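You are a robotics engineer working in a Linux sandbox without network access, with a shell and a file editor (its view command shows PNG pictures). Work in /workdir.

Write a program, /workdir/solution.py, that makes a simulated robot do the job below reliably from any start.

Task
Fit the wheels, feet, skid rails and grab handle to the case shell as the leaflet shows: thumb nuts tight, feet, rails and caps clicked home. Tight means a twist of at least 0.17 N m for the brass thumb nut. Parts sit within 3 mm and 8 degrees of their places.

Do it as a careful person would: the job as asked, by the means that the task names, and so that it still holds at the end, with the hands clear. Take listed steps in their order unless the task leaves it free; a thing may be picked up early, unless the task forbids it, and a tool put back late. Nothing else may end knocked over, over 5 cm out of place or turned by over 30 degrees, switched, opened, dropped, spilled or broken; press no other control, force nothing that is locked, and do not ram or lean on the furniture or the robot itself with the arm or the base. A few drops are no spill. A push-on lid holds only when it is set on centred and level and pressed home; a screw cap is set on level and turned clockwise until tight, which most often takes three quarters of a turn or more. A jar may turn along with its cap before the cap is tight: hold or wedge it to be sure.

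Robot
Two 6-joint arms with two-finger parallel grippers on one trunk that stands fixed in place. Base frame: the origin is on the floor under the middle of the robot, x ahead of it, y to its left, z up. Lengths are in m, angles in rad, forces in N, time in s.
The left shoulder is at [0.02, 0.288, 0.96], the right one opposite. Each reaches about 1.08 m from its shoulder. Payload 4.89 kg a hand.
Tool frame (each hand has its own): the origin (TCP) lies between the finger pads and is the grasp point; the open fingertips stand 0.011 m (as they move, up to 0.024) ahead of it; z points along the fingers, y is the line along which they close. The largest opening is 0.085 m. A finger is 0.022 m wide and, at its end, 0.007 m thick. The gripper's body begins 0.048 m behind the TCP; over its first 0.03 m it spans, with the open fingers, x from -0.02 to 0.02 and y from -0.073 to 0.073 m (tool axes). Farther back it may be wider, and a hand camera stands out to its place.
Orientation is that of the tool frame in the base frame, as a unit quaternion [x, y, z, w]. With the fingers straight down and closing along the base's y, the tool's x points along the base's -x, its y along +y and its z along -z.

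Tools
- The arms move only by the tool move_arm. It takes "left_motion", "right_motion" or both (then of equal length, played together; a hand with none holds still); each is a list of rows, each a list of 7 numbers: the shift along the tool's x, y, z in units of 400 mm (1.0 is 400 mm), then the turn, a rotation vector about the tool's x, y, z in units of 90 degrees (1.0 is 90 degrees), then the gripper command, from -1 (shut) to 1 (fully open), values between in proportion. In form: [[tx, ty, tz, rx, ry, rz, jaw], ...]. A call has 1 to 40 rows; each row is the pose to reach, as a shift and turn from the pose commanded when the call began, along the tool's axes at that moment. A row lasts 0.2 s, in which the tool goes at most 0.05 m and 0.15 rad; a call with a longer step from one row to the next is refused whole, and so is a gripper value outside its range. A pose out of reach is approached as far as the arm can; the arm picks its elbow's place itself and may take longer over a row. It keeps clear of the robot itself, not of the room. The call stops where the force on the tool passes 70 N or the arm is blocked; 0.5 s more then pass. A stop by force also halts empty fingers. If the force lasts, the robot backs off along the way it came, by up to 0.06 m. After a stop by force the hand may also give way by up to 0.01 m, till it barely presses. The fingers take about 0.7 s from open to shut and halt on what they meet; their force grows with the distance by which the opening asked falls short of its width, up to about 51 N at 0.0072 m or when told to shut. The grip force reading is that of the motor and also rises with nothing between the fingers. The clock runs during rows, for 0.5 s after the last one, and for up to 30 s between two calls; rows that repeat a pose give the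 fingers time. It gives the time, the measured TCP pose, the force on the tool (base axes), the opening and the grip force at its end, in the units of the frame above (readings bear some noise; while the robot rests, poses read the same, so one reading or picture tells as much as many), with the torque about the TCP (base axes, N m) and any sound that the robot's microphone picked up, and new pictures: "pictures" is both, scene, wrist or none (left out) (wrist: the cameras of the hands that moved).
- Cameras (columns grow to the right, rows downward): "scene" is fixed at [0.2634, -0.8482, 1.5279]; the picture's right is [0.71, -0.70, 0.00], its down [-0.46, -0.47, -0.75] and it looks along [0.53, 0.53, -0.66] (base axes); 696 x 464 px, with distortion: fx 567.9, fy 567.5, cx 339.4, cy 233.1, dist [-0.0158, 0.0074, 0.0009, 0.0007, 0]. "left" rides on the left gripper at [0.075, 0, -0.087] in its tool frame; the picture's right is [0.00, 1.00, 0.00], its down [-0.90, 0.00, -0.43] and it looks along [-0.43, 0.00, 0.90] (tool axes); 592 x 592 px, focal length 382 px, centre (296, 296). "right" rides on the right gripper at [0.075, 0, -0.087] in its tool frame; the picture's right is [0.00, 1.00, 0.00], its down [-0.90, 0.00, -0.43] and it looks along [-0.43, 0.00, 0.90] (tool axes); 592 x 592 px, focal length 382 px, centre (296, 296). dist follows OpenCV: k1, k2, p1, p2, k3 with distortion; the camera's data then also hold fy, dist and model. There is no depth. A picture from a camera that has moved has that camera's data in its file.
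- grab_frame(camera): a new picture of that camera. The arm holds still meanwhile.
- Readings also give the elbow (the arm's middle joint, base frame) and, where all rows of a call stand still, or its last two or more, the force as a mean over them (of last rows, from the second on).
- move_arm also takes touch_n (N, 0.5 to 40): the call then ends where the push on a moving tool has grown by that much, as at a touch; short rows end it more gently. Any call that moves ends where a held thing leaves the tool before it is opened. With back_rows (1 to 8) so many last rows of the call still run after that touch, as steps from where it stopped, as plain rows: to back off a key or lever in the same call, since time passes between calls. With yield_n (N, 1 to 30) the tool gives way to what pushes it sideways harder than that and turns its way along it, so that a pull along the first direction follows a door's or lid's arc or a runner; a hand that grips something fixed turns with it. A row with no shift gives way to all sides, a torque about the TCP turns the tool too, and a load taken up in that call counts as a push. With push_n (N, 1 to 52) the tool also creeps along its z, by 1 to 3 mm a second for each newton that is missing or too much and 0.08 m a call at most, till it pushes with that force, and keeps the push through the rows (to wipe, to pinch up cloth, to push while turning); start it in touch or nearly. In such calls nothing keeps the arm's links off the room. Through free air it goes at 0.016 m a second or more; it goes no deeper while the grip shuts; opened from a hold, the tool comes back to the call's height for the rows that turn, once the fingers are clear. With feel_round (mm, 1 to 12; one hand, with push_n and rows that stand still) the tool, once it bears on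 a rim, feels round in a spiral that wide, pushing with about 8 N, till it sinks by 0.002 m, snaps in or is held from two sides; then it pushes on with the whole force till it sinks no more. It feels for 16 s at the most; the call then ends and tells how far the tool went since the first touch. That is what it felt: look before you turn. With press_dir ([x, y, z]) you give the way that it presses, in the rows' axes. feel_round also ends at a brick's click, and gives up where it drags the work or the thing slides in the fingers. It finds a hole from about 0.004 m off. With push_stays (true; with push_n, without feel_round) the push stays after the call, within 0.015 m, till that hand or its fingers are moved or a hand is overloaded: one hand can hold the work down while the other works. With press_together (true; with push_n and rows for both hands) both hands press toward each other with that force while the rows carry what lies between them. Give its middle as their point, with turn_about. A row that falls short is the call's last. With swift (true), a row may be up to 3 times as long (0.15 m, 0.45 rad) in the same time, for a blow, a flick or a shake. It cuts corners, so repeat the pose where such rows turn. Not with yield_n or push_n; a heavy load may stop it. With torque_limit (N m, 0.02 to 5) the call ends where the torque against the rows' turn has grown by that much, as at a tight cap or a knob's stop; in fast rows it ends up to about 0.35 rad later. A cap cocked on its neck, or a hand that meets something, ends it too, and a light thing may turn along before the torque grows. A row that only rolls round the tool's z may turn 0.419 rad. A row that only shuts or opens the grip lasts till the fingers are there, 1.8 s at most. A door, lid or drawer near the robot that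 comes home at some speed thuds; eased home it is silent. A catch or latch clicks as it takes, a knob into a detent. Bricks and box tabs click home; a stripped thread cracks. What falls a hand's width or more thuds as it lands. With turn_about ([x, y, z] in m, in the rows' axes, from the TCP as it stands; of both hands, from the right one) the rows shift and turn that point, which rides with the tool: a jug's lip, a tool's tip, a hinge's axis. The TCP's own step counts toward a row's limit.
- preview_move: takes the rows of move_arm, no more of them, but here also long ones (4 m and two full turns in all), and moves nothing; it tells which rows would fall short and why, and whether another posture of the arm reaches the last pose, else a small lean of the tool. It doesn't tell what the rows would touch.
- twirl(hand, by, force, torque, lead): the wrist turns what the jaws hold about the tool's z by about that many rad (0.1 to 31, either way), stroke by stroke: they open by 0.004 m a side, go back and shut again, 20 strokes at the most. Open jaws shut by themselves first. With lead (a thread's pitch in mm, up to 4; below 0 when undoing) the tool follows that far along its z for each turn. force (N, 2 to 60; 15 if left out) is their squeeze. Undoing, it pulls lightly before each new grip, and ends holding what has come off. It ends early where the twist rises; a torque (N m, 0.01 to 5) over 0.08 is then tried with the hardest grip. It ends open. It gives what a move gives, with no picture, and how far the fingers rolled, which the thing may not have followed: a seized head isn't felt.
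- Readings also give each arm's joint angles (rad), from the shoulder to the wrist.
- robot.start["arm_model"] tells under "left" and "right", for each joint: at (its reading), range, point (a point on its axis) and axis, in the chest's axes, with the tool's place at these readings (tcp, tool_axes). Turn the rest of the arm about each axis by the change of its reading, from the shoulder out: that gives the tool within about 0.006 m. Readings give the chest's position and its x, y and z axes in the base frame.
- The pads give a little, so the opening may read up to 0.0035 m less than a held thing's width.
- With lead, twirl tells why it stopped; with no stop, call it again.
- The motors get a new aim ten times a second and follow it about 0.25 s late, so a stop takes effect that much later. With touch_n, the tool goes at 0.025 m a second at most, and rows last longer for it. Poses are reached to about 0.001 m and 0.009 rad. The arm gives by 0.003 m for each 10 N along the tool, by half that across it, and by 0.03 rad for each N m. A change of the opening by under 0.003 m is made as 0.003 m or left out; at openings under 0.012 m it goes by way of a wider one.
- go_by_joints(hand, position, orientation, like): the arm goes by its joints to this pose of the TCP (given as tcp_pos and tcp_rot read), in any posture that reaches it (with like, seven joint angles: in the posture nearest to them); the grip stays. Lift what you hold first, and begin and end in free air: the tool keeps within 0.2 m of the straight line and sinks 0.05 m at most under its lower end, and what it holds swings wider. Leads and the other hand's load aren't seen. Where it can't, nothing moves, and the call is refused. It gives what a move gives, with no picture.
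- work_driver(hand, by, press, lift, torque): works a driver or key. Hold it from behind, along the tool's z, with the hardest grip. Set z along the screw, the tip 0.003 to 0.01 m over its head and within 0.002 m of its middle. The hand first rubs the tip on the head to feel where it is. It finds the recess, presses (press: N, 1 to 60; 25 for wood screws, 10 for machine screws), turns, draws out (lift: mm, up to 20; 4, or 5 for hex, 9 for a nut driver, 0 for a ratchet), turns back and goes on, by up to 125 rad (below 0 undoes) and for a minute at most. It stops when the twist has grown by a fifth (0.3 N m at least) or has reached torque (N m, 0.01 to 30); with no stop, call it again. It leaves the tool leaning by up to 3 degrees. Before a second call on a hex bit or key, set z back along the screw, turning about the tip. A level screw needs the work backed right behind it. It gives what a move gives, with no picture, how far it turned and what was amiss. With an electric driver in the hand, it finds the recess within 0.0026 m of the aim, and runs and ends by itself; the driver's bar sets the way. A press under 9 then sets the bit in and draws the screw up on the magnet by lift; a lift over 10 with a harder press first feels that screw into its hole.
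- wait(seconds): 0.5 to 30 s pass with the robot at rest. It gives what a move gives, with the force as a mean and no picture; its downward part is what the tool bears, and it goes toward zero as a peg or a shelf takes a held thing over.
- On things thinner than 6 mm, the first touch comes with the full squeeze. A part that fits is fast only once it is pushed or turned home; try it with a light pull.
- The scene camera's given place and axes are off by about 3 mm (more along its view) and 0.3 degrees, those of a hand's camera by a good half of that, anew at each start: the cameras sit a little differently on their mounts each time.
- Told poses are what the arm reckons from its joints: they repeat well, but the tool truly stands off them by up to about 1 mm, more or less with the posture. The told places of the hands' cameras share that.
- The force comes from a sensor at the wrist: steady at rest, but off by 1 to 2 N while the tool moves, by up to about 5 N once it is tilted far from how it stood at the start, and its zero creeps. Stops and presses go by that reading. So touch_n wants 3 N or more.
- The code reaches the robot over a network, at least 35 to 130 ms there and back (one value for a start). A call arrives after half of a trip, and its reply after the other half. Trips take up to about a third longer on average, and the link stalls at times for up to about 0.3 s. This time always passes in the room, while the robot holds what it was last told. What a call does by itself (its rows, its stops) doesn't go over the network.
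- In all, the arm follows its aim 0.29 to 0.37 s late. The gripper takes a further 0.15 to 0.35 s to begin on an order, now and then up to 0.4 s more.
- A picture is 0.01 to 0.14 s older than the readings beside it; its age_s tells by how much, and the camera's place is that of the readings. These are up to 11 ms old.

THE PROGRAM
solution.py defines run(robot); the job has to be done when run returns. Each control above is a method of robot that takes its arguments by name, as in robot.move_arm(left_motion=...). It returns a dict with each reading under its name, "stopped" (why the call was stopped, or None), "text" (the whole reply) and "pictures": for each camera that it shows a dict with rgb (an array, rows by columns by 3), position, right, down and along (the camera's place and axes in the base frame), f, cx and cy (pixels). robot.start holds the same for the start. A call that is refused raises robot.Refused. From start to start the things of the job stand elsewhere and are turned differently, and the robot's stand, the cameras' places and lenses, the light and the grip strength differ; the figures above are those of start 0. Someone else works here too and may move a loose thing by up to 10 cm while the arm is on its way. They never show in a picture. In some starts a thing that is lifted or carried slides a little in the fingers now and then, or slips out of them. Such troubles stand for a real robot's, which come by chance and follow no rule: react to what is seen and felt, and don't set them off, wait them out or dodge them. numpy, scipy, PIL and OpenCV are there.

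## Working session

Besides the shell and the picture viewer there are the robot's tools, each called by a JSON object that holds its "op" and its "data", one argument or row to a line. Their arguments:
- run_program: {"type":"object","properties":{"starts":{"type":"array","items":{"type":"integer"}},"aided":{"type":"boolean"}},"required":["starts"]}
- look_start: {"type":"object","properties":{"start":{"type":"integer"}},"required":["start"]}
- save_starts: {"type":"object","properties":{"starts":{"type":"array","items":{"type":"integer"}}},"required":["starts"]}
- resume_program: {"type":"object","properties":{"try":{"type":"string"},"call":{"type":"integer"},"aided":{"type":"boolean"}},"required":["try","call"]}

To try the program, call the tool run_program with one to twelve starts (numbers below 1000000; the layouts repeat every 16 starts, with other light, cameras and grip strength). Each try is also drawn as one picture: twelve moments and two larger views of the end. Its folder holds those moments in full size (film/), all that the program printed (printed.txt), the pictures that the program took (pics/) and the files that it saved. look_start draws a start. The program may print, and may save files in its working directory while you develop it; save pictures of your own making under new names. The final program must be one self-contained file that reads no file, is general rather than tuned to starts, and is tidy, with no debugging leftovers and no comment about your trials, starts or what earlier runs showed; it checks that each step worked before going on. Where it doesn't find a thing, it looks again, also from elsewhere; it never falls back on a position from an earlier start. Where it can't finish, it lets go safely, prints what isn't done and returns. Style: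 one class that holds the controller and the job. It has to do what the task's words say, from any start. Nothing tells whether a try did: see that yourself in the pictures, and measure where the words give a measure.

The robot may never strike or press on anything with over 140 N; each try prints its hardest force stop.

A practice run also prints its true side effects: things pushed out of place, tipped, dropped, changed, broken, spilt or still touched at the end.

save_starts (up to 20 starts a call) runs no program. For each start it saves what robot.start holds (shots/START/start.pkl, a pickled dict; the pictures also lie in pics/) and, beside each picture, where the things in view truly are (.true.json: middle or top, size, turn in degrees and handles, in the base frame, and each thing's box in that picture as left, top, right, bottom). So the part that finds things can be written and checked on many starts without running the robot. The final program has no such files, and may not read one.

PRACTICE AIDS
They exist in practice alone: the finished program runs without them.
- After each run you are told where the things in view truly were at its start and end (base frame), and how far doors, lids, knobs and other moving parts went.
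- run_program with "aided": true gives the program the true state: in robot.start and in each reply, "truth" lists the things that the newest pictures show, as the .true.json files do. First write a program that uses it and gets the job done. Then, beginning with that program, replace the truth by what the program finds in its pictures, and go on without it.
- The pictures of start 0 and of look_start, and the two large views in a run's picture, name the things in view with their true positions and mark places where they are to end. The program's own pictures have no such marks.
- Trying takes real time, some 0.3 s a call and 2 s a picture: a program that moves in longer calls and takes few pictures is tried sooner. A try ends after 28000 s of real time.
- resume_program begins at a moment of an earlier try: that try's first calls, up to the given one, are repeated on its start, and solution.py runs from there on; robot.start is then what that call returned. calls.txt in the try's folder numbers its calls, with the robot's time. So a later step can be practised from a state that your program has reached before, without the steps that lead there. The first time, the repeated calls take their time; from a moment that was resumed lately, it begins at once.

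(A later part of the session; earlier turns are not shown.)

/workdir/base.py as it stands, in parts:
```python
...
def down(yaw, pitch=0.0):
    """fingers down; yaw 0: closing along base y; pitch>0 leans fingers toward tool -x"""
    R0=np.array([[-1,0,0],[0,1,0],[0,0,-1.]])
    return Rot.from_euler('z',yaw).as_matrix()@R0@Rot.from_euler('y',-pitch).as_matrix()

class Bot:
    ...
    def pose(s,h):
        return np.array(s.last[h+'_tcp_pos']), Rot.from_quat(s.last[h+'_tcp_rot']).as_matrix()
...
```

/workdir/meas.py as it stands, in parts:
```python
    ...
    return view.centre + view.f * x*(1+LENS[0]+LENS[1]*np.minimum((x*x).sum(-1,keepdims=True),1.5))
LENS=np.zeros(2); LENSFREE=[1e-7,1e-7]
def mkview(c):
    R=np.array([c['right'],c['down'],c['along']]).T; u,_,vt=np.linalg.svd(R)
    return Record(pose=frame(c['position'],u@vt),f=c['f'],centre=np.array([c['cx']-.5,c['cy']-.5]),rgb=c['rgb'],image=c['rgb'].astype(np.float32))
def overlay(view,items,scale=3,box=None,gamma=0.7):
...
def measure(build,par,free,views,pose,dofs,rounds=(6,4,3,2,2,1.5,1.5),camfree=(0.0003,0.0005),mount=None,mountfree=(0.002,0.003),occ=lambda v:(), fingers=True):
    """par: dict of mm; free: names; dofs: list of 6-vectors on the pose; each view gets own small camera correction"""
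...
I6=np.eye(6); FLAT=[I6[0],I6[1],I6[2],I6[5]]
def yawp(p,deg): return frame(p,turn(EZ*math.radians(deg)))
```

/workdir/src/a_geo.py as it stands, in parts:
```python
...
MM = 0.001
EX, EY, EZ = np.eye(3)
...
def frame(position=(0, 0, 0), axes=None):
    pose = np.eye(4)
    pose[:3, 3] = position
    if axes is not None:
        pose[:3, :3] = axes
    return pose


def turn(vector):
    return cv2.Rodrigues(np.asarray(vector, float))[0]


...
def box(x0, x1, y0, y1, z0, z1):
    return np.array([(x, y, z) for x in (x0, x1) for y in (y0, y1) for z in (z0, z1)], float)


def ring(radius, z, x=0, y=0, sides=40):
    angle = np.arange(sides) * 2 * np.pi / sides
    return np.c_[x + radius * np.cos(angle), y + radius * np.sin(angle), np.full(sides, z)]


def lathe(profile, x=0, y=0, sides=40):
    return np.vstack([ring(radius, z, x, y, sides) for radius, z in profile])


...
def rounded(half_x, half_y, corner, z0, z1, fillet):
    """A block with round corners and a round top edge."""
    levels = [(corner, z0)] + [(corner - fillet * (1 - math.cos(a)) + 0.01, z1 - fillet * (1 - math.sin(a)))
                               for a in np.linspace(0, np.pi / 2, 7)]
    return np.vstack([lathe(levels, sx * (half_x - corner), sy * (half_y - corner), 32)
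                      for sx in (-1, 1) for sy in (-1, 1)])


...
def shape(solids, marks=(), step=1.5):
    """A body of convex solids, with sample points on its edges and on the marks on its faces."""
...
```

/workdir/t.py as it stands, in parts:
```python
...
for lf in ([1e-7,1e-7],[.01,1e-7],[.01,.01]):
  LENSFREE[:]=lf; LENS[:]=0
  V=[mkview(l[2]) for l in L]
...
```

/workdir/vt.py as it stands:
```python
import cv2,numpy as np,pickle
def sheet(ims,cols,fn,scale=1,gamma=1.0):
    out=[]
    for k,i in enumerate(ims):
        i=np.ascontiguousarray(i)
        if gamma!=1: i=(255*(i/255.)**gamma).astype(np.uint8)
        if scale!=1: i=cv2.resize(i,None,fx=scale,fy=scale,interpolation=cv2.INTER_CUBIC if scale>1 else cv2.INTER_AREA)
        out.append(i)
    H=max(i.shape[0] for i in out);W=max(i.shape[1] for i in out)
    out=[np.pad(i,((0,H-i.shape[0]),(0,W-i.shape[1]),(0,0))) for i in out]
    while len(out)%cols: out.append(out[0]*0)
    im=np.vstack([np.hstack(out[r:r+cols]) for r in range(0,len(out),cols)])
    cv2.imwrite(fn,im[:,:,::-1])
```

View /workdir/v/a3.png

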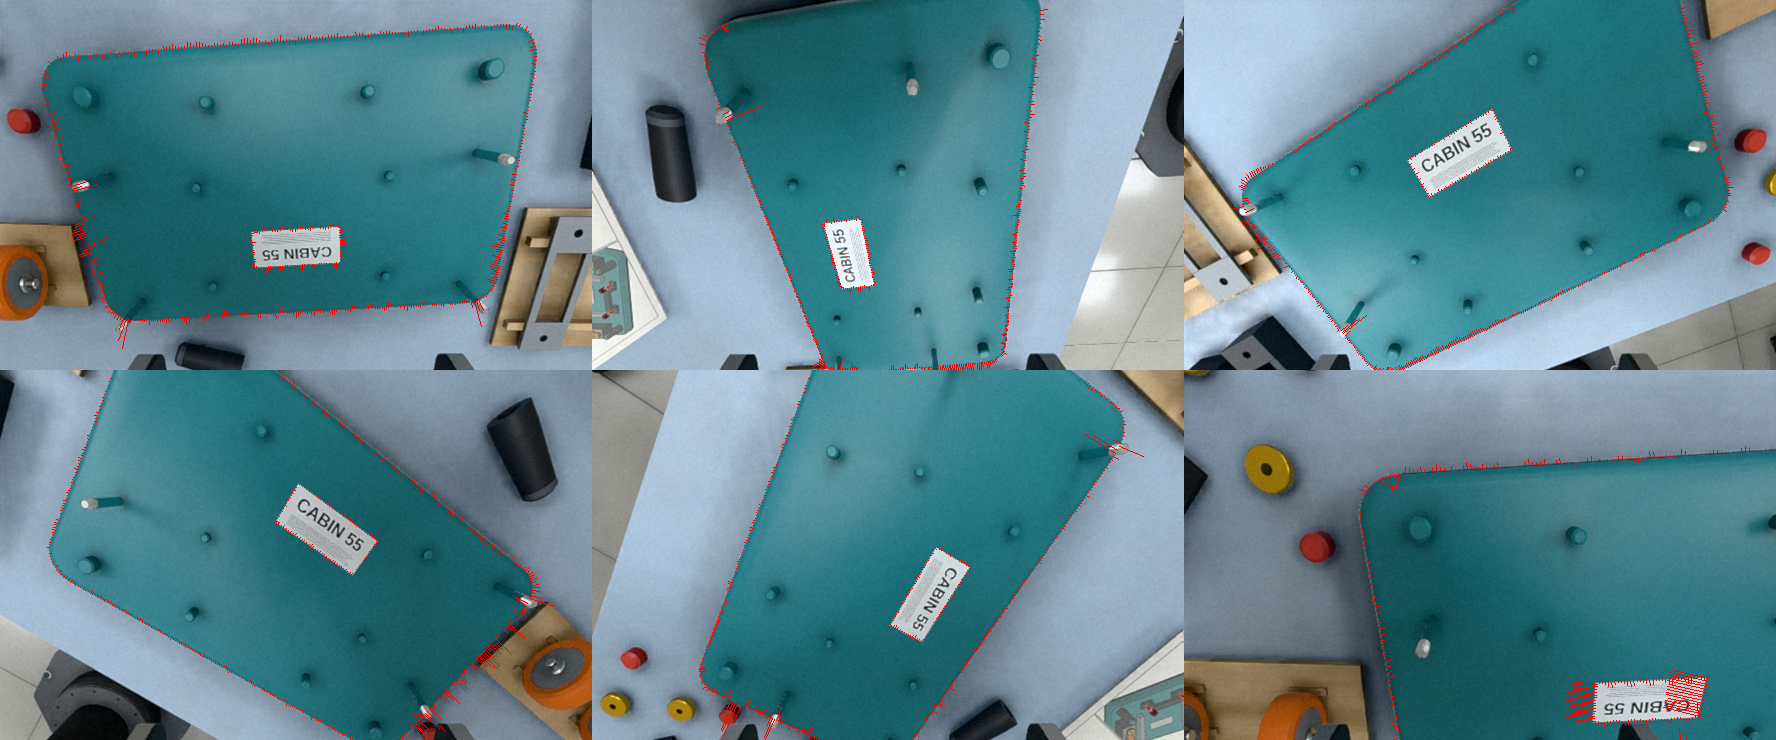

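```bash
cd /workdir; sed -i "s/image=c\['rgb'\].astype(np.float32))/image=(255*(c['rgb']\/255.)**GAM).astype(np.float32))/; s/^LENS=np.zeros(2)/GAM=1.0; LENS=np.zeros(2)/" meas.py; sed -i "s/^for lf in .*/for GAM in (1.6,2.2):/; s/LENSFREE\[:\]=lf; //" t.py; python3 t.py 0 > o0.txt & python3 t.py 3; wait; cat o0.txt; python3 -c "
import pickle,numpy as np
L=pickle.load(open('runs/005_start3/log.pkl','rb'))
im=L[9][2]['rgb']; print(im[330,398:420].T); print(im[200,170:190].T); print(im[95:115,400].T)
for l in L[8:11]: print(l[2]['age_s'],l[2]['position'],l[3][0])
"
```

```text
median 0.132 {'hx': 170.0, 'hy': 101.83, 'cr': 22.95, 'top': 40.0, 'fil': 5.88, 'rx': 170.8, 'ry': 102.8, 'rz': 6.0, 'lx': 35.22, 'ly1': 24.91, 'ly2': 55.29, 'lz': 0.74, 'lo': -0.01} 
 pose [ 806.83 -112.42  738.88] [  0.     0.   -86.57]
 mount [-1.35 -0.48 -2.09  1.07  0.64  2.38] lens [-0. -0.]
[0.18 0.26 0.46 0.14 0.09 0.17]
median 0.126 {'hx': 170.0, 'hy': 101.84, 'cr': 23.04, 'top': 40.0, 'fil': 5.81, 'rx': 170.8, 'ry': 102.8, 'rz': 6.0, 'lx': 35.14, 'ly1': 24.96, 'ly2': 55.21, 'lz': 0.74, 'lo': -0.03} 
 pose [ 806.84 -112.49  738.88] [  0.     0.   -86.57]
 mount [-1.33 -0.46 -2.04  1.19  0.7   2.36] lens [-0. -0.]
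[0.17 0.18 0.45 0.11 0.08 0.19]
median 0.15 {'hx': 170.0, 'hy': 102.07, 'cr': 23.34, 'top': 40.0, 'fil': 4.94, 'rx': 170.8, 'ry': 102.8, 'rz': 6.0, 'lx': 35.27, 'ly1': 25.33, 'ly2': 55.71, 'lz': 1.08, 'lo': 0.03} 
 pose [ 905.87 -182.72  737.03] [ -0.    -0.   -93.19]
 mount [ 0.3  -1.81  1.48 -1.6  -0.11  0.84] lens [-0. -0.]
[0.29 0.34 0.25 0.21 0.18 0.08]
median 0.147 {'hx': 170.0, 'hy': 102.07, 'cr': 23.39, 'top': 40.0, 'fil': 4.68, 'rx': 170.8, 'ry': 102.8, 'rz': 6.0, 'lx': 35.21, 'ly1': 25.42, 'ly2': 55.66, 'lz': 1.15, 'lo': 0.04} 
 pose [ 905.83 -182.71  736.92] [ -0.    -0.   -93.18]
 mount [ 0.28 -1.81  1.52 -1.39 -0.05  0.79] lens [-0. -0.]
[0.28 0.35 0.25 0.2  0.2  0.07]
[[ 28  29  30  25  27  29  27  27  27  32  35  76 155 190 193 194 195 194
  193 195 193 197]
 [100 102 105 100  99 101 100 101 102 103  96 117 178 201 201 199 202 201
  203 204 202 205]
 [108 111 113 107 109 111 109 109 108 111 106 123 183 205 202 203 206 205
  205 207 204 208]]
[[ 64  64  64  64  63  60  57  54  57  52  54  51  48  57  79  46  26  20
   20  17]
 [ 75  76  77  76  73  71  70  66  67  63  67  65  62  73 103  82  74  75
   81  79]
 [ 83  85  87  86  83  81  80  77  78  72  74  73  71  80 107  85  80  82
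   84  83]]
[[ 25  26  30  29  38  49  51  54  55  58  64  70  69  73  74  73  74  77
   75  80]
 [105 108 110 106 111 119 121 122 124 126 129 129 129 133 133 132 132 134
  132 135]
 [116 119 120 117 121 129 131 132 135 135 138 139 138 142 143 141 139 143
  141 146]]
0.05 [ 0.7777 -0.0599  1.0745] [ 0.8181 -0.1236  0.9872]
0.037 [ 0.7191 -0.2194  0.9957] [ 0.7945 -0.2198  0.9083]
0.04 [ 0.6866 -0.3119  0.9644] [ 0.7508 -0.2317  0.9131]
```

```bash
cd /workdir; cat > t.py <<'EOF'
exec(open('meas.py').read())
import sys
GAM=1.6
L=pickle.load(open('runs/004_start0/log.pkl','rb'))
RM=np.array([0.3,-1.8,1.5,-1.5,-0.1,0.8])*MM
def run(build,par,free,ids,P,dofs=FLAT,right=True,name='a',rounds=(4,3,2,2,1.5,1.5,1.2,1.2)):
    kw=dict(mount=RM,mountfree=(1e-4,1e-4)) if right else {}
    V=[mkview(L[i][2]) for i in ids]
    par,P,ims,cams=measure(build,par,[],V,P,dofs,rounds=(8,6,4,3,2),**kw)
    V=[mkview(L[i][2]) for i in ids]
    par,P,ims,cams=measure(build,par,free,V,P,dofs,rounds=rounds,**kw)
    return ims
def housing(hx,hy,h,ix,iy,ny,nz,py,pr):
    S=[box(-hx,hx,iy,hy,0,h),box(-hx,hx,-hy,-iy,0,h)]
    for a,b in((-hx,-ix),(ix,hx)): S+=[box(a,b,-iy,iy,0,nz),box(a,b,-iy,-ny,nz,h),box(a,b,ny,iy,nz,h)]
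    return shape(S,[(ring(pr,h,0,s*py),EZ) for s in(-1,1)])
def keeper(hx,hy,h,ix,iy,py,pr):
    S=[box(-hx,hx,iy,hy,0,h),box(-hx,hx,-hy,-iy,0,h),box(-hx,-ix,-iy,iy,0,h),box(ix,hx,-iy,iy,0,h)]
    return shape(S,[(ring(pr,h,0,s*py),EZ) for s in(-1,1)])
def rail(hx,hy,h,cr,fil,z1):
    return shape([box(-hx,hx,-hy,hy,0,z1),rounded(hx,hy,cr,z1,h,fil)])
def handle(hx,hy,t,ix,ox,by,bz,h,bx,px,pr,qy):
    S=[rounded(bx,by,3,bz,h,2.9)]
    for s in(-1,1): S+=[box(s*ix,s*hx,-hy,hy,0,t),box(s*ix,s*ox,-qy,qy,t,bz)]
    return shape(S,[(ring(pr,t,s*px,0),EZ) for s in(-1,1)])
def foot(r0,r1,r2,r3,z1,z2,z3,h,hr,rg):
    return shape([lathe([(r0,0),(r1,z1),(r2,z2),(rg,z3),(r3,h)])],[(ring(hr,0),-EZ)])
def wheel(r,w,c,hr,ar,aw,br,bw):
    return shape([lathe([(r-c,-w),(r,-w+c),(r,w-c),(r-c,w)]),lathe([(ar,-aw),(ar,-w)]),lathe([(ar,aw),(ar,w)])],[(ring(hr,s*w),s*EZ) for s in(-1,1)])
def cap(r,h,c,rt): return shape([lathe([(r,0),(r,h-c),(rt,h)])])
def nut(r,h,z0,hr,c): return shape([lathe([(r,z0),(r,h-c),(r-c,h)])],[(ring(hr,h),EZ)])
ims=[]
def go(b,par,ids,P,fix=(),**k):
    print(b.__name__); return run(b,par,[p for p in par if p not in fix],ids,P,**k)
ims+=go(housing,dict(hx=20,hy=66,h=39,ix=13,iy=36,ny=4.5,nz=31,py=52,pr=3.7),range(0,4),yawp([0.716,0.251,0.74],113),right=False)[:2]
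ims+=go(rail,dict(hx=8,hy=60,h=16,cr=3,fil=2.9,z1=8),range(4,8),yawp([0.773,0.353,0.74],-128),right=False,fix=('cr','fil','z1'))[1:3]
ims+=go(keeper,dict(hx=20,hy=66,h=5,ix=13,iy=36,py=52,pr=3.7),range(8,11),yawp([0.945,0.062,0.757],-99),right=False)[:2]
ims+=go(handle,dict(hx=67,hy=12,t=4,ix=34,ox=42,by=10,bz=24,h=34,bx=42,px=54,pr=4.6,qy=10),range(33,37),yawp([0.667,-0.395,0.739],-97))[:3]
P=frame([0.75,-0.462,0.753],turn(EZ*math.radians(-80))@turn(EY*math.radians(93)))@frame([0,0,-0.033])
ims+=go(foot,dict(r0=15,r1=14.4,r2=12,r3=9,z1=14,z2=60,z3=63,h=66,hr=6.5,rg=11.8),range(29,33),P,dofs=list(I6[:3])+[I6[5],np.r_[0,0,0,P[:3,1]]],fix=('z1',))
P=frame([0.957,-0.427,0.779],turn(EZ*math.radians(172))@turn(EX*math.radians(90)))
ims+=go(wheel,dict(r=32,w=11,c=3,hr=21,ar=3.5,aw=19,br=7,bw=13),range(25,29),P,fix=('br','bw'))[1:]
ims+=go(cap,dict(r=9,h=15,c=2,rt=7),range(37,41),yawp([0.679,-0.255,0.739],0),dofs=I6[:3])[1:3]
ims+=go(nut,dict(r=12.2,h=12,z0=4,hr=3,c=.5),range(41,45),yawp([0.681,-0.161,0.739],0),dofs=I6[:3],fix=('h',))[1:3]
sheet([i[:400,:450] for i in ims],5,'v/a.png',0.85)
EOF
python3 t.py | awk 'NR%7==1||NR%7==5||NR%7==6||NR%7==0'
```

```text
housing
median 0.136 {'hx': 19.86, 'hy': 65.62, 'h': 38.17, 'ix': 12.96, 'iy': 36.16, 'ny': 4.61, 'nz': 29.4, 'py': 51.89, 'pr': 3.82} 
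 pose [715.88 250.15 738.56] [  0.     0.   112.78]
 mount [-0.38 -0.04  0.01 -0.22 -0.9  -0.29] lens [ 0. -0.]
rail
median 0.127 {'hx': 8.0, 'hy': 59.85, 'h': 15.63, 'cr': 3.0, 'fil': 2.9, 'z1': 8.0} 
 pose [773.37 352.55 739.09] [  -0.     -0.   -127.61]
 mount [-0.35 -0.13 -0.02 -2.12 -0.02 -0.32] lens [ 0. -0.]
keeper
median 0.126 {'hx': 20.01, 'hy': 66.33, 'h': 4.45, 'ix': 13.21, 'iy': 34.73, 'py': 52.25, 'pr': 3.71} 
 pose [944.11  62.67 752.96] [ -0.  -0. -99.]
 mount [ 1.29 -0.94 -0.16  1.47  0.91  0.57] lens [-0. -0.]
handle
median 0.147 {'hx': 67.17, 'hy': 11.99, 't': 5.06, 'ix': 33.3, 'ox': 42.35, 'by': 9.87, 'bz': 25.89, 'h': 33.21, 'bx': 39.93, 'px': 54.21, 'pr': 4.49, 'qy': 9.82} 
 pose [ 666.07 -394.41  739.06] [ -0.    -0.   -97.37]
 mount [ 0.29 -1.73  1.5  -1.51 -0.1   0.8 ] lens [ 0. -0.]
foot
median 0.113 {'r0': 14.99, 'r1': 14.86, 'r2': 11.81, 'r3': 9.21, 'z1': 14.0, 'z2': 60.0, 'z3': 63.24, 'h': 66.15, 'hr': 4.39, 'rg': 12.28} 
 pose [ 742.76 -429.11  753.95] [ 63.86  75.91 -60.76]
 mount [ 0.31 -1.72  1.51 -1.52 -0.1   0.8 ] lens [ 0. -0.]
wheel
median 0.623 {'r': 31.0, 'w': 11.08, 'c': 2.33, 'hr': 21.19, 'ar': 3.88, 'aw': 18.7, 'br': 7.0, 'bw': 13.0} 
 pose [ 956.23 -426.8   778.13] [  7.82 123.54 123.54]
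 mount [ 0.31 -1.8   1.5  -1.5  -0.1   0.8 ] lens [ 0. -0.]
cap
median 0.106 {'r': 8.94, 'h': 14.96, 'c': 2.62, 'rt': 6.57} 
 pose [ 677.76 -254.41  738.31] [0. 0. 0.]
 mount [ 0.29 -1.75  1.51 -1.51 -0.1   0.8 ] lens [ 0. -0.]
nut
median 0.206 {'r': 12.6, 'h': 12.0, 'z0': 4.75, 'hr': 3.13, 'c': 0.55} 
 pose [ 680.08 -160.33  738.4 ] [0. 0. 0.]
 mount [ 0.33 -1.73  1.51 -1.51 -0.09  0.8 ] lens [ 0. -0.]
```

View /workdir/v/a.png

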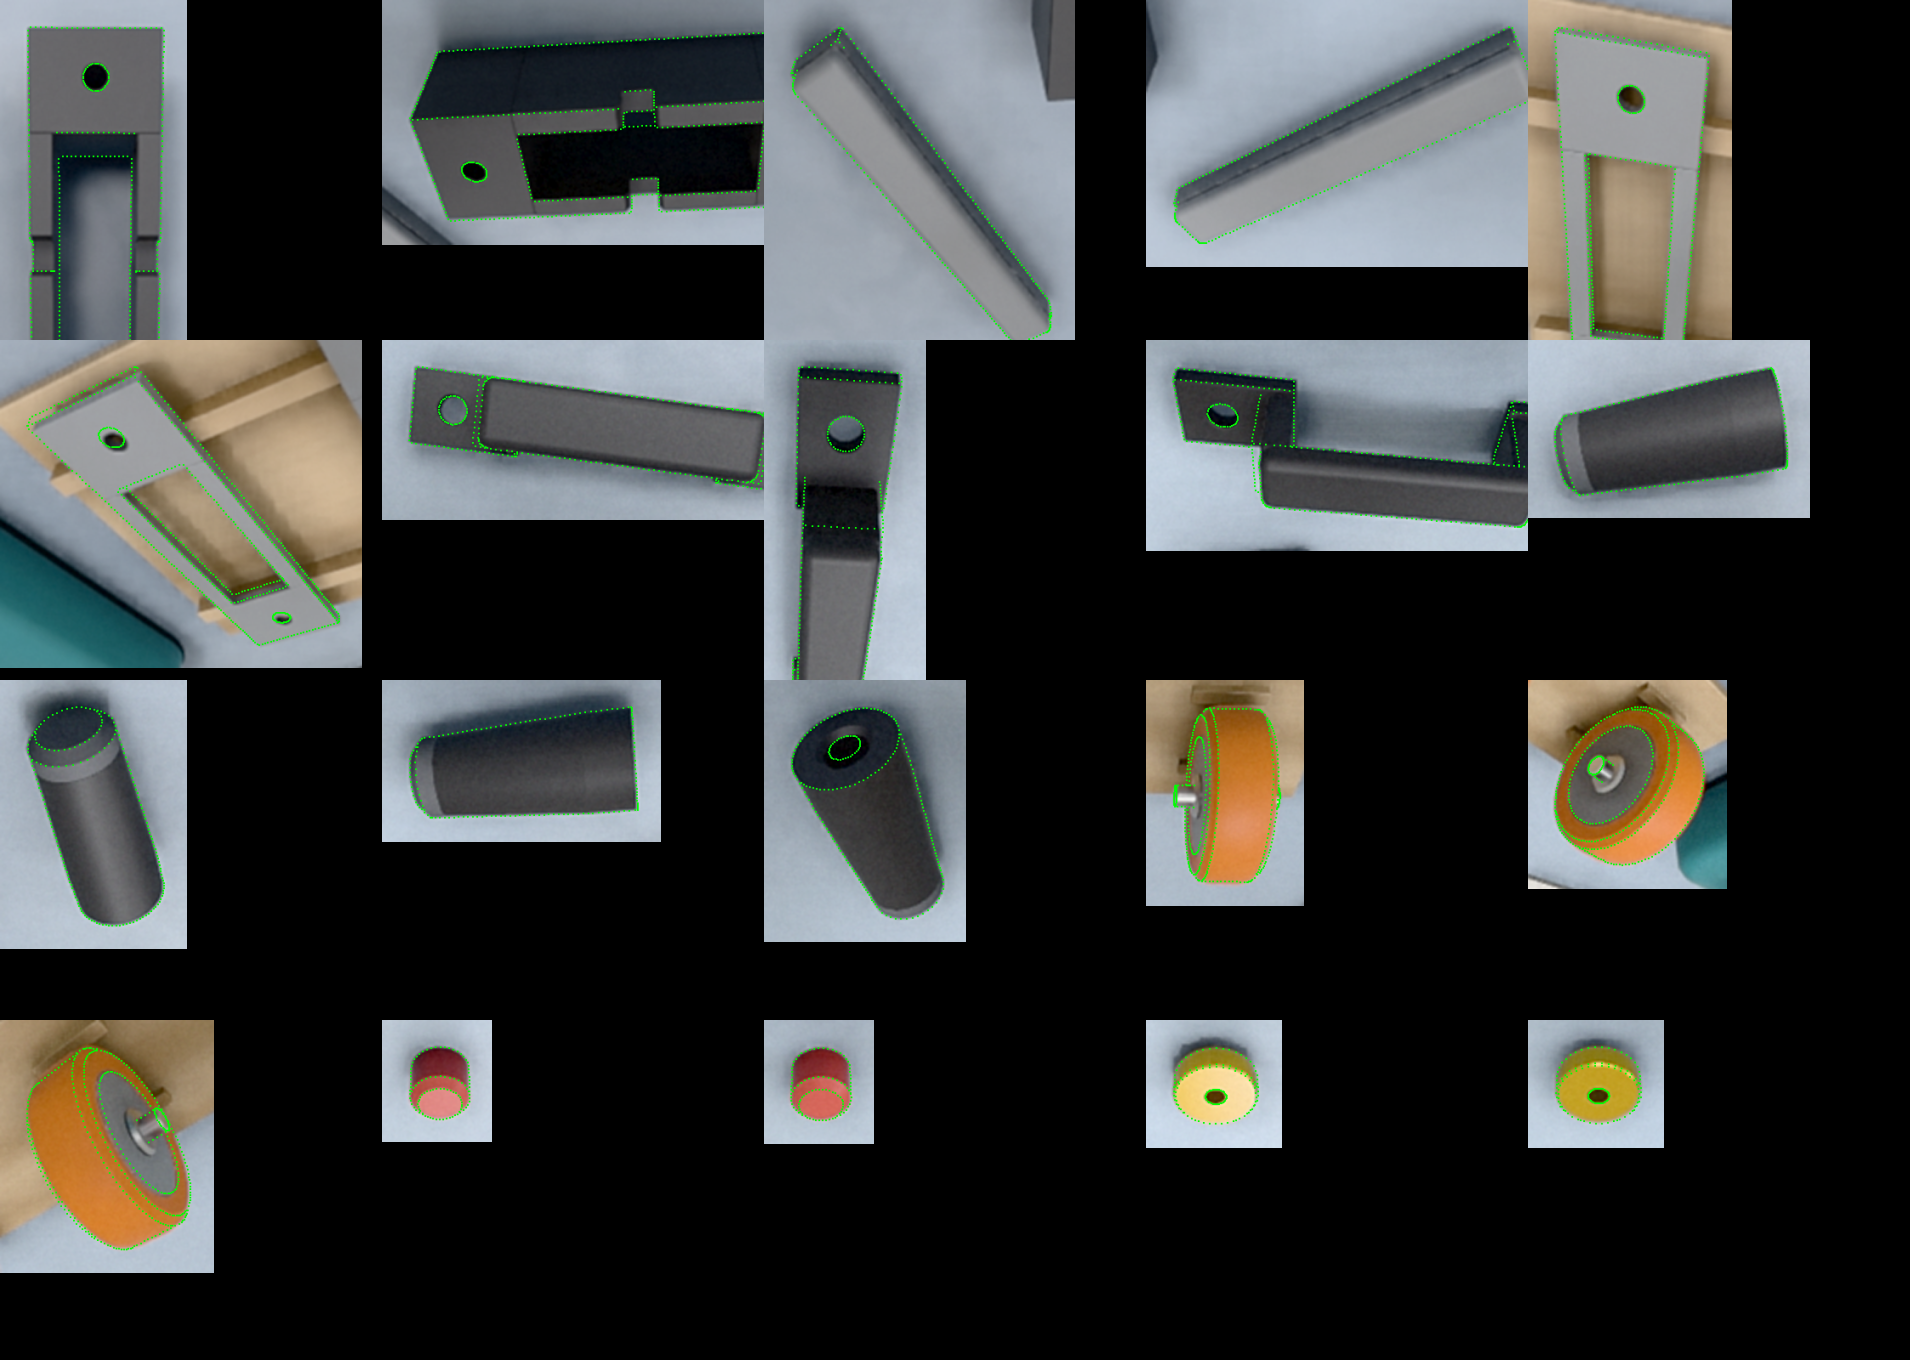

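```bash
cd /workdir
cat base.py > solution.py; cat >> solution.py <<'EOF'
def run(robot):
    np.set_printoptions(precision=4,suppress=True)
    b=Bot(robot)
    log=[]
    def snap(h,name,p,R):
        b.go(h,p,R)
        r=b.last=robot.move_arm(**{h+'_motion':[[0,0,0,0,0,0,b.jaw[h]]]},pictures='wrist')
        log.append((name,h,r['pictures'][h],b.pose(h),r.get('truth'),r[h+'_opening']))
    b.go('left',[0.5,0.5,1.05],down(0))
    for h,views in (('right',[(0.73,-0.08,0),(0.8,-0.1,0.25),(0.83,-0.35,0.25),(0.73,-0.35,0),(0.73,-0.62,0),(0.82,-0.6,0.25)]),('left',[(0.73,0.4,0),(0.83,0.38,0.25),(0.8,0.12,0.25),(0.73,0.12,0)])):
        for x,y,pitch in views: snap(h,'survey',[x,y,1.05],down(0,pitch))
        b.go(h,[0.5,0.5 if h=='left' else -0.5,1.05],down(0))
    pickle.dump(log,open('log.pkl','wb'))
EOF
```

```text
(no output)
```

{"op": "run_program", "data": {
  "starts": [16,17,18,19],
  "aided": true
}}

```text
start 16: the program ran to its end; ended at 37 s after 23 calls; force stops 0; side effects: none; picture: runs/006_start16/film.png
truly, at the start (base frame, m): teal case shell middle [0.907, -0.183, 0.785], turned -93.0 degrees; black wheel housing middle [0.708, 0.015, 0.759], turned -161.0 degrees; orange case wheel middle [0.957, -0.427, 0.78], turned 172.0 degrees; grey axle keeper middle [0.959, 0.15, 0.759], turned -99.0 degrees; black wheel housing middle [0.716, 0.251, 0.759], turned 113.0 degrees; orange case wheel middle [0.945, -0.516, 0.78], turned 172.0 degrees; grey axle keeper middle [0.945, 0.062, 0.759], turned -99.0 degrees; black grab handle middle [0.667, -0.395, 0.757], turned -97.0 degrees; black case foot middle [0.75, -0.462, 0.754], turned -80.0 degrees; grey skid rail middle [0.99, 0.239, 0.748], turned 81.0 degrees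; red handle cap middle [0.679, -0.255, 0.747], turned 143.0 degrees; black case foot middle [0.909, -0.697, 0.754], turned -151.0 degrees; grey skid rail middle [0.773, 0.353, 0.748], turned -128.0 degrees; red handle cap middle [0.815, -0.414, 0.747], turned 22.0 degrees; brass thumb nut middle [0.681, -0.161, 0.746], turned -82.0 degrees; brass thumb nut middle [0.861, -0.569, 0.746], turned -159.0 degrees
truly, at the end (base frame, m): teal case shell middle [0.907, -0.183, 0.785], turned -93.0 degrees; black wheel housing middle [0.708, 0.015, 0.759], turned -161.0 degrees; orange case wheel middle [0.957, -0.427, 0.78], turned 172.0 degrees; grey axle keeper middle [0.959, 0.15, 0.759], turned -99.0 degrees; black wheel housing middle [0.716, 0.251, 0.759], turned 113.0 degrees; orange case wheel middle [0.945, -0.516, 0.78], turned 172.0 degrees; grey axle keeper middle [0.945, 0.062, 0.759], turned -99.0 degrees; black grab handle middle [0.667, -0.395, 0.757], turned -97.0 degrees; black case foot middle [0.75, -0.462, 0.754], turned -80.0 degrees; grey skid rail middle [0.99, 0.239, 0.748], turned 81.0 degrees; red handle cap middle [0.679, -0.255, 0.747], turned 143.0 degrees; black case foot middle [0.909, -0.697, 0.754], turned -151.0 degrees; grey skid rail middle [0.773, 0.353, 0.748], turned -128.0 degrees; red handle cap middle [0.815, -0.414, 0.747], turned 22.0 degrees; brass thumb nut middle [0.681, -0.161, 0.746], turned -82.0 degrees; brass thumb nut middle [0.861, -0.569, 0.746], turned -159.0 degrees

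start 17: the program ran to its end; ended at 36 s after 23 calls; force stops 0; side effects: none; picture: runs/006_start17/film.png
truly, at the start (base frame, m): teal case shell middle [0.827, -0.063, 0.785], turned 86.0 degrees; black wheel housing middle [0.799, 0.168, 0.759], turned 93.0 degrees; orange case wheel middle [0.968, -0.313, 0.78], turned 166.0 degrees; grey axle keeper middle [0.954, 0.268, 0.759], turned -90.0 degrees; black wheel housing middle [0.771, 0.267, 0.759], turned -98.0 degrees; orange case wheel middle [0.946, -0.401, 0.78], turned 166.0 degrees; grey axle keeper middle [0.954, 0.178, 0.759], turned -90.0 degrees; black grab handle middle [0.725, -0.356, 0.757], turned -82.0 degrees; black case foot middle [0.827, -0.287, 0.754], turned -162.0 degrees; grey skid rail middle [1.019, 0.386, 0.748], turned 72.0 degrees; red handle cap middle [0.961, -0.514, 0.747], turned -10.0 degrees; black case foot middle [0.844, -0.361, 0.754], turned 142.0 degrees; grey skid rail middle [0.844, 0.442, 0.748], turned 97.0 degrees; red handle cap middle [0.826, -0.42, 0.747], turned -164.0 degrees; brass thumb nut middle [1.096, -0.429, 0.746], turned 162.0 degrees; brass thumb nut middle [0.869, -0.445, 0.746], turned -91.0 degrees
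truly, at the end (base frame, m): teal case shell middle [0.827, -0.063, 0.785], turned 86.0 degrees; black wheel housing middle [0.799, 0.168, 0.759], turned 93.0 degrees; orange case wheel middle [0.968, -0.313, 0.78], turned 166.0 degrees; grey axle keeper middle [0.954, 0.268, 0.759], turned -90.0 degrees; black wheel housing middle [0.771, 0.267, 0.759], turned -98.0 degrees; orange case wheel middle [0.946, -0.401, 0.78], turned 166.0 degrees; grey axle keeper middle [0.954, 0.178, 0.759], turned -90.0 degrees; black grab handle middle [0.725, -0.356, 0.757], turned -82.0 degrees; black case foot middle [0.827, -0.287, 0.754], turned -162.0 degrees; grey skid rail middle [1.019, 0.386, 0.748], turned 72.0 degrees; red handle cap middle [0.961, -0.514, 0.747], turned -10.0 degrees; black case foot middle [0.844, -0.361, 0.754], turned 142.0 degrees; grey skid rail middle [0.844, 0.442, 0.748], turned 97.0 degrees; red handle cap middle [0.826, -0.42, 0.747], turned -164.0 degrees; brass thumb nut middle [1.096, -0.429, 0.746], turned 162.0 degrees; brass thumb nut middle [0.869, -0.445, 0.746], turned -91.0 degrees

start 18: the program ran to its end; ended at 39 s after 23 calls; force stops 0; side effects: none; picture: runs/006_start18/film.png
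truly, at the start (base frame, m): teal case shell middle [0.816, 0.004, 0.785], turned -9.0 degrees; black wheel housing middle [0.726, 0.239, 0.759], turned -105.0 degrees; orange case wheel middle [1.052, -0.233, 0.78], turned -179.0 degrees; grey axle keeper middle [0.911, 0.303, 0.759], turned -84.0 degrees; black wheel housing middle [0.907, 0.404, 0.759], turned 91.0 degrees; orange case wheel middle [1.054, -0.323, 0.78], turned -179.0 degrees; grey axle keeper middle [0.921, 0.213, 0.759], turned -84.0 degrees; black grab handle middle [0.725, -0.344, 0.757], turned 89.0 degrees; black case foot middle [0.828, -0.371, 0.754], turned 21.0 degrees; grey skid rail middle [0.681, 0.339, 0.748], turned 72.0 degrees; red handle cap middle [0.675, -0.162, 0.747], turned -101.0 degrees; black case foot middle [0.844, -0.225, 0.754], turned -137.0 degrees; grey skid rail middle [0.714, 0.469, 0.748], turned 64.0 degrees; red handle cap middle [0.918, -0.223, 0.747], turned -8.0 degrees; brass thumb nut middle [0.909, -0.495, 0.746], turned -101.0 degrees; brass thumb nut middle [0.953, -0.36, 0.746], turned 79.0 degrees
truly, at the end (base frame, m): teal case shell middle [0.816, 0.004, 0.785], turned -9.0 degrees; black wheel housing middle [0.726, 0.239, 0.759], turned -105.0 degrees; orange case wheel middle [1.052, -0.233, 0.78], turned -179.0 degrees; grey axle keeper middle [0.911, 0.303, 0.759], turned -84.0 degrees; black wheel housing middle [0.907, 0.404, 0.759], turned 91.0 degrees; orange case wheel middle [1.054, -0.323, 0.78], turned -179.0 degrees; grey axle keeper middle [0.921, 0.213, 0.759], turned -84.0 degrees; black grab handle middle [0.725, -0.344, 0.757], turned 89.0 degrees; black case foot middle [0.828, -0.371, 0.754], turned 21.0 degrees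; grey skid rail middle [0.681, 0.339, 0.748], turned 72.0 degrees; red handle cap middle [0.675, -0.162, 0.747], turned -101.0 degrees; black case foot middle [0.844, -0.225, 0.754], turned -137.0 degrees; grey skid rail middle [0.714, 0.469, 0.748], turned 64.0 degrees; red handle cap middle [0.918, -0.223, 0.747], turned -8.0 degrees; brass thumb nut middle [0.909, -0.495, 0.746], turned -101.0 degrees; brass thumb nut middle [0.953, -0.36, 0.746], turned 79.0 degrees

start 19: the program ran to its end; ended at 37 s after 23 calls; force stops 0; side effects: none; picture: runs/006_start19/film.png
truly, at the start (base frame, m): teal case shell middle [0.807, -0.113, 0.785], turned -87.0 degrees; black wheel housing middle [0.723, 0.142, 0.759], turned -86.0 degrees; orange case wheel middle [0.878, -0.349, 0.78], turned 178.0 degrees; grey axle keeper middle [0.894, 0.218, 0.759], turned -90.0 degrees; black wheel housing middle [0.713, 0.222, 0.759], turned -102.0 degrees; orange case wheel middle [0.875, -0.439, 0.78], turned 178.0 degrees; grey axle keeper middle [0.893, 0.128, 0.759], turned -90.0 degrees; black grab handle middle [0.753, -0.44, 0.757], turned 135.0 degrees; black case foot middle [0.976, -0.199, 0.754], turned -106.0 degrees; grey skid rail middle [0.95, 0.337, 0.748], turned -116.0 degrees; red handle cap middle [0.654, -0.314, 0.747], turned 74.0 degrees; black case foot middle [1.03, -0.54, 0.754], turned -53.0 degrees; grey skid rail middle [0.734, 0.349, 0.748], turned 33.0 degrees; red handle cap middle [0.754, -0.324, 0.747], turned -115.0 degrees; brass thumb nut middle [0.783, -0.565, 0.746], turned -18.0 degrees; brass thumb nut middle [0.719, -0.545, 0.746], turned -30.0 degrees
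truly, at the end (base frame, m): teal case shell middle [0.807, -0.113, 0.785], turned -87.0 degrees; black wheel housing middle [0.723, 0.142, 0.759], turned -86.0 degrees; orange case wheel middle [0.878, -0.349, 0.78], turned 178.0 degrees; grey axle keeper middle [0.894, 0.218, 0.759], turned -90.0 degrees; black wheel housing middle [0.713, 0.222, 0.759], turned -102.0 degrees; orange case wheel middle [0.875, -0.439, 0.78], turned 178.0 degrees; grey axle keeper middle [0.893, 0.128, 0.759], turned -90.0 degrees; black grab handle middle [0.753, -0.44, 0.757], turned 135.0 degrees; black case foot middle [0.976, -0.199, 0.754], turned -106.0 degrees; grey skid rail middle [0.95, 0.337, 0.748], turned -116.0 degrees; red handle cap middle [0.654, -0.314, 0.747], turned 74.0 degrees; black case foot middle [1.03, -0.54, 0.754], turned -53.0 degrees; grey skid rail middle [0.734, 0.349, 0.748], turned 33.0 degrees; red handle cap middle [0.754, -0.324, 0.747], turned -115.0 degrees; brass thumb nut middle [0.783, -0.565, 0.746], turned -18.0 degrees; brass thumb nut middle [0.719, -0.545, 0.746], turned -30.0 degrees
```

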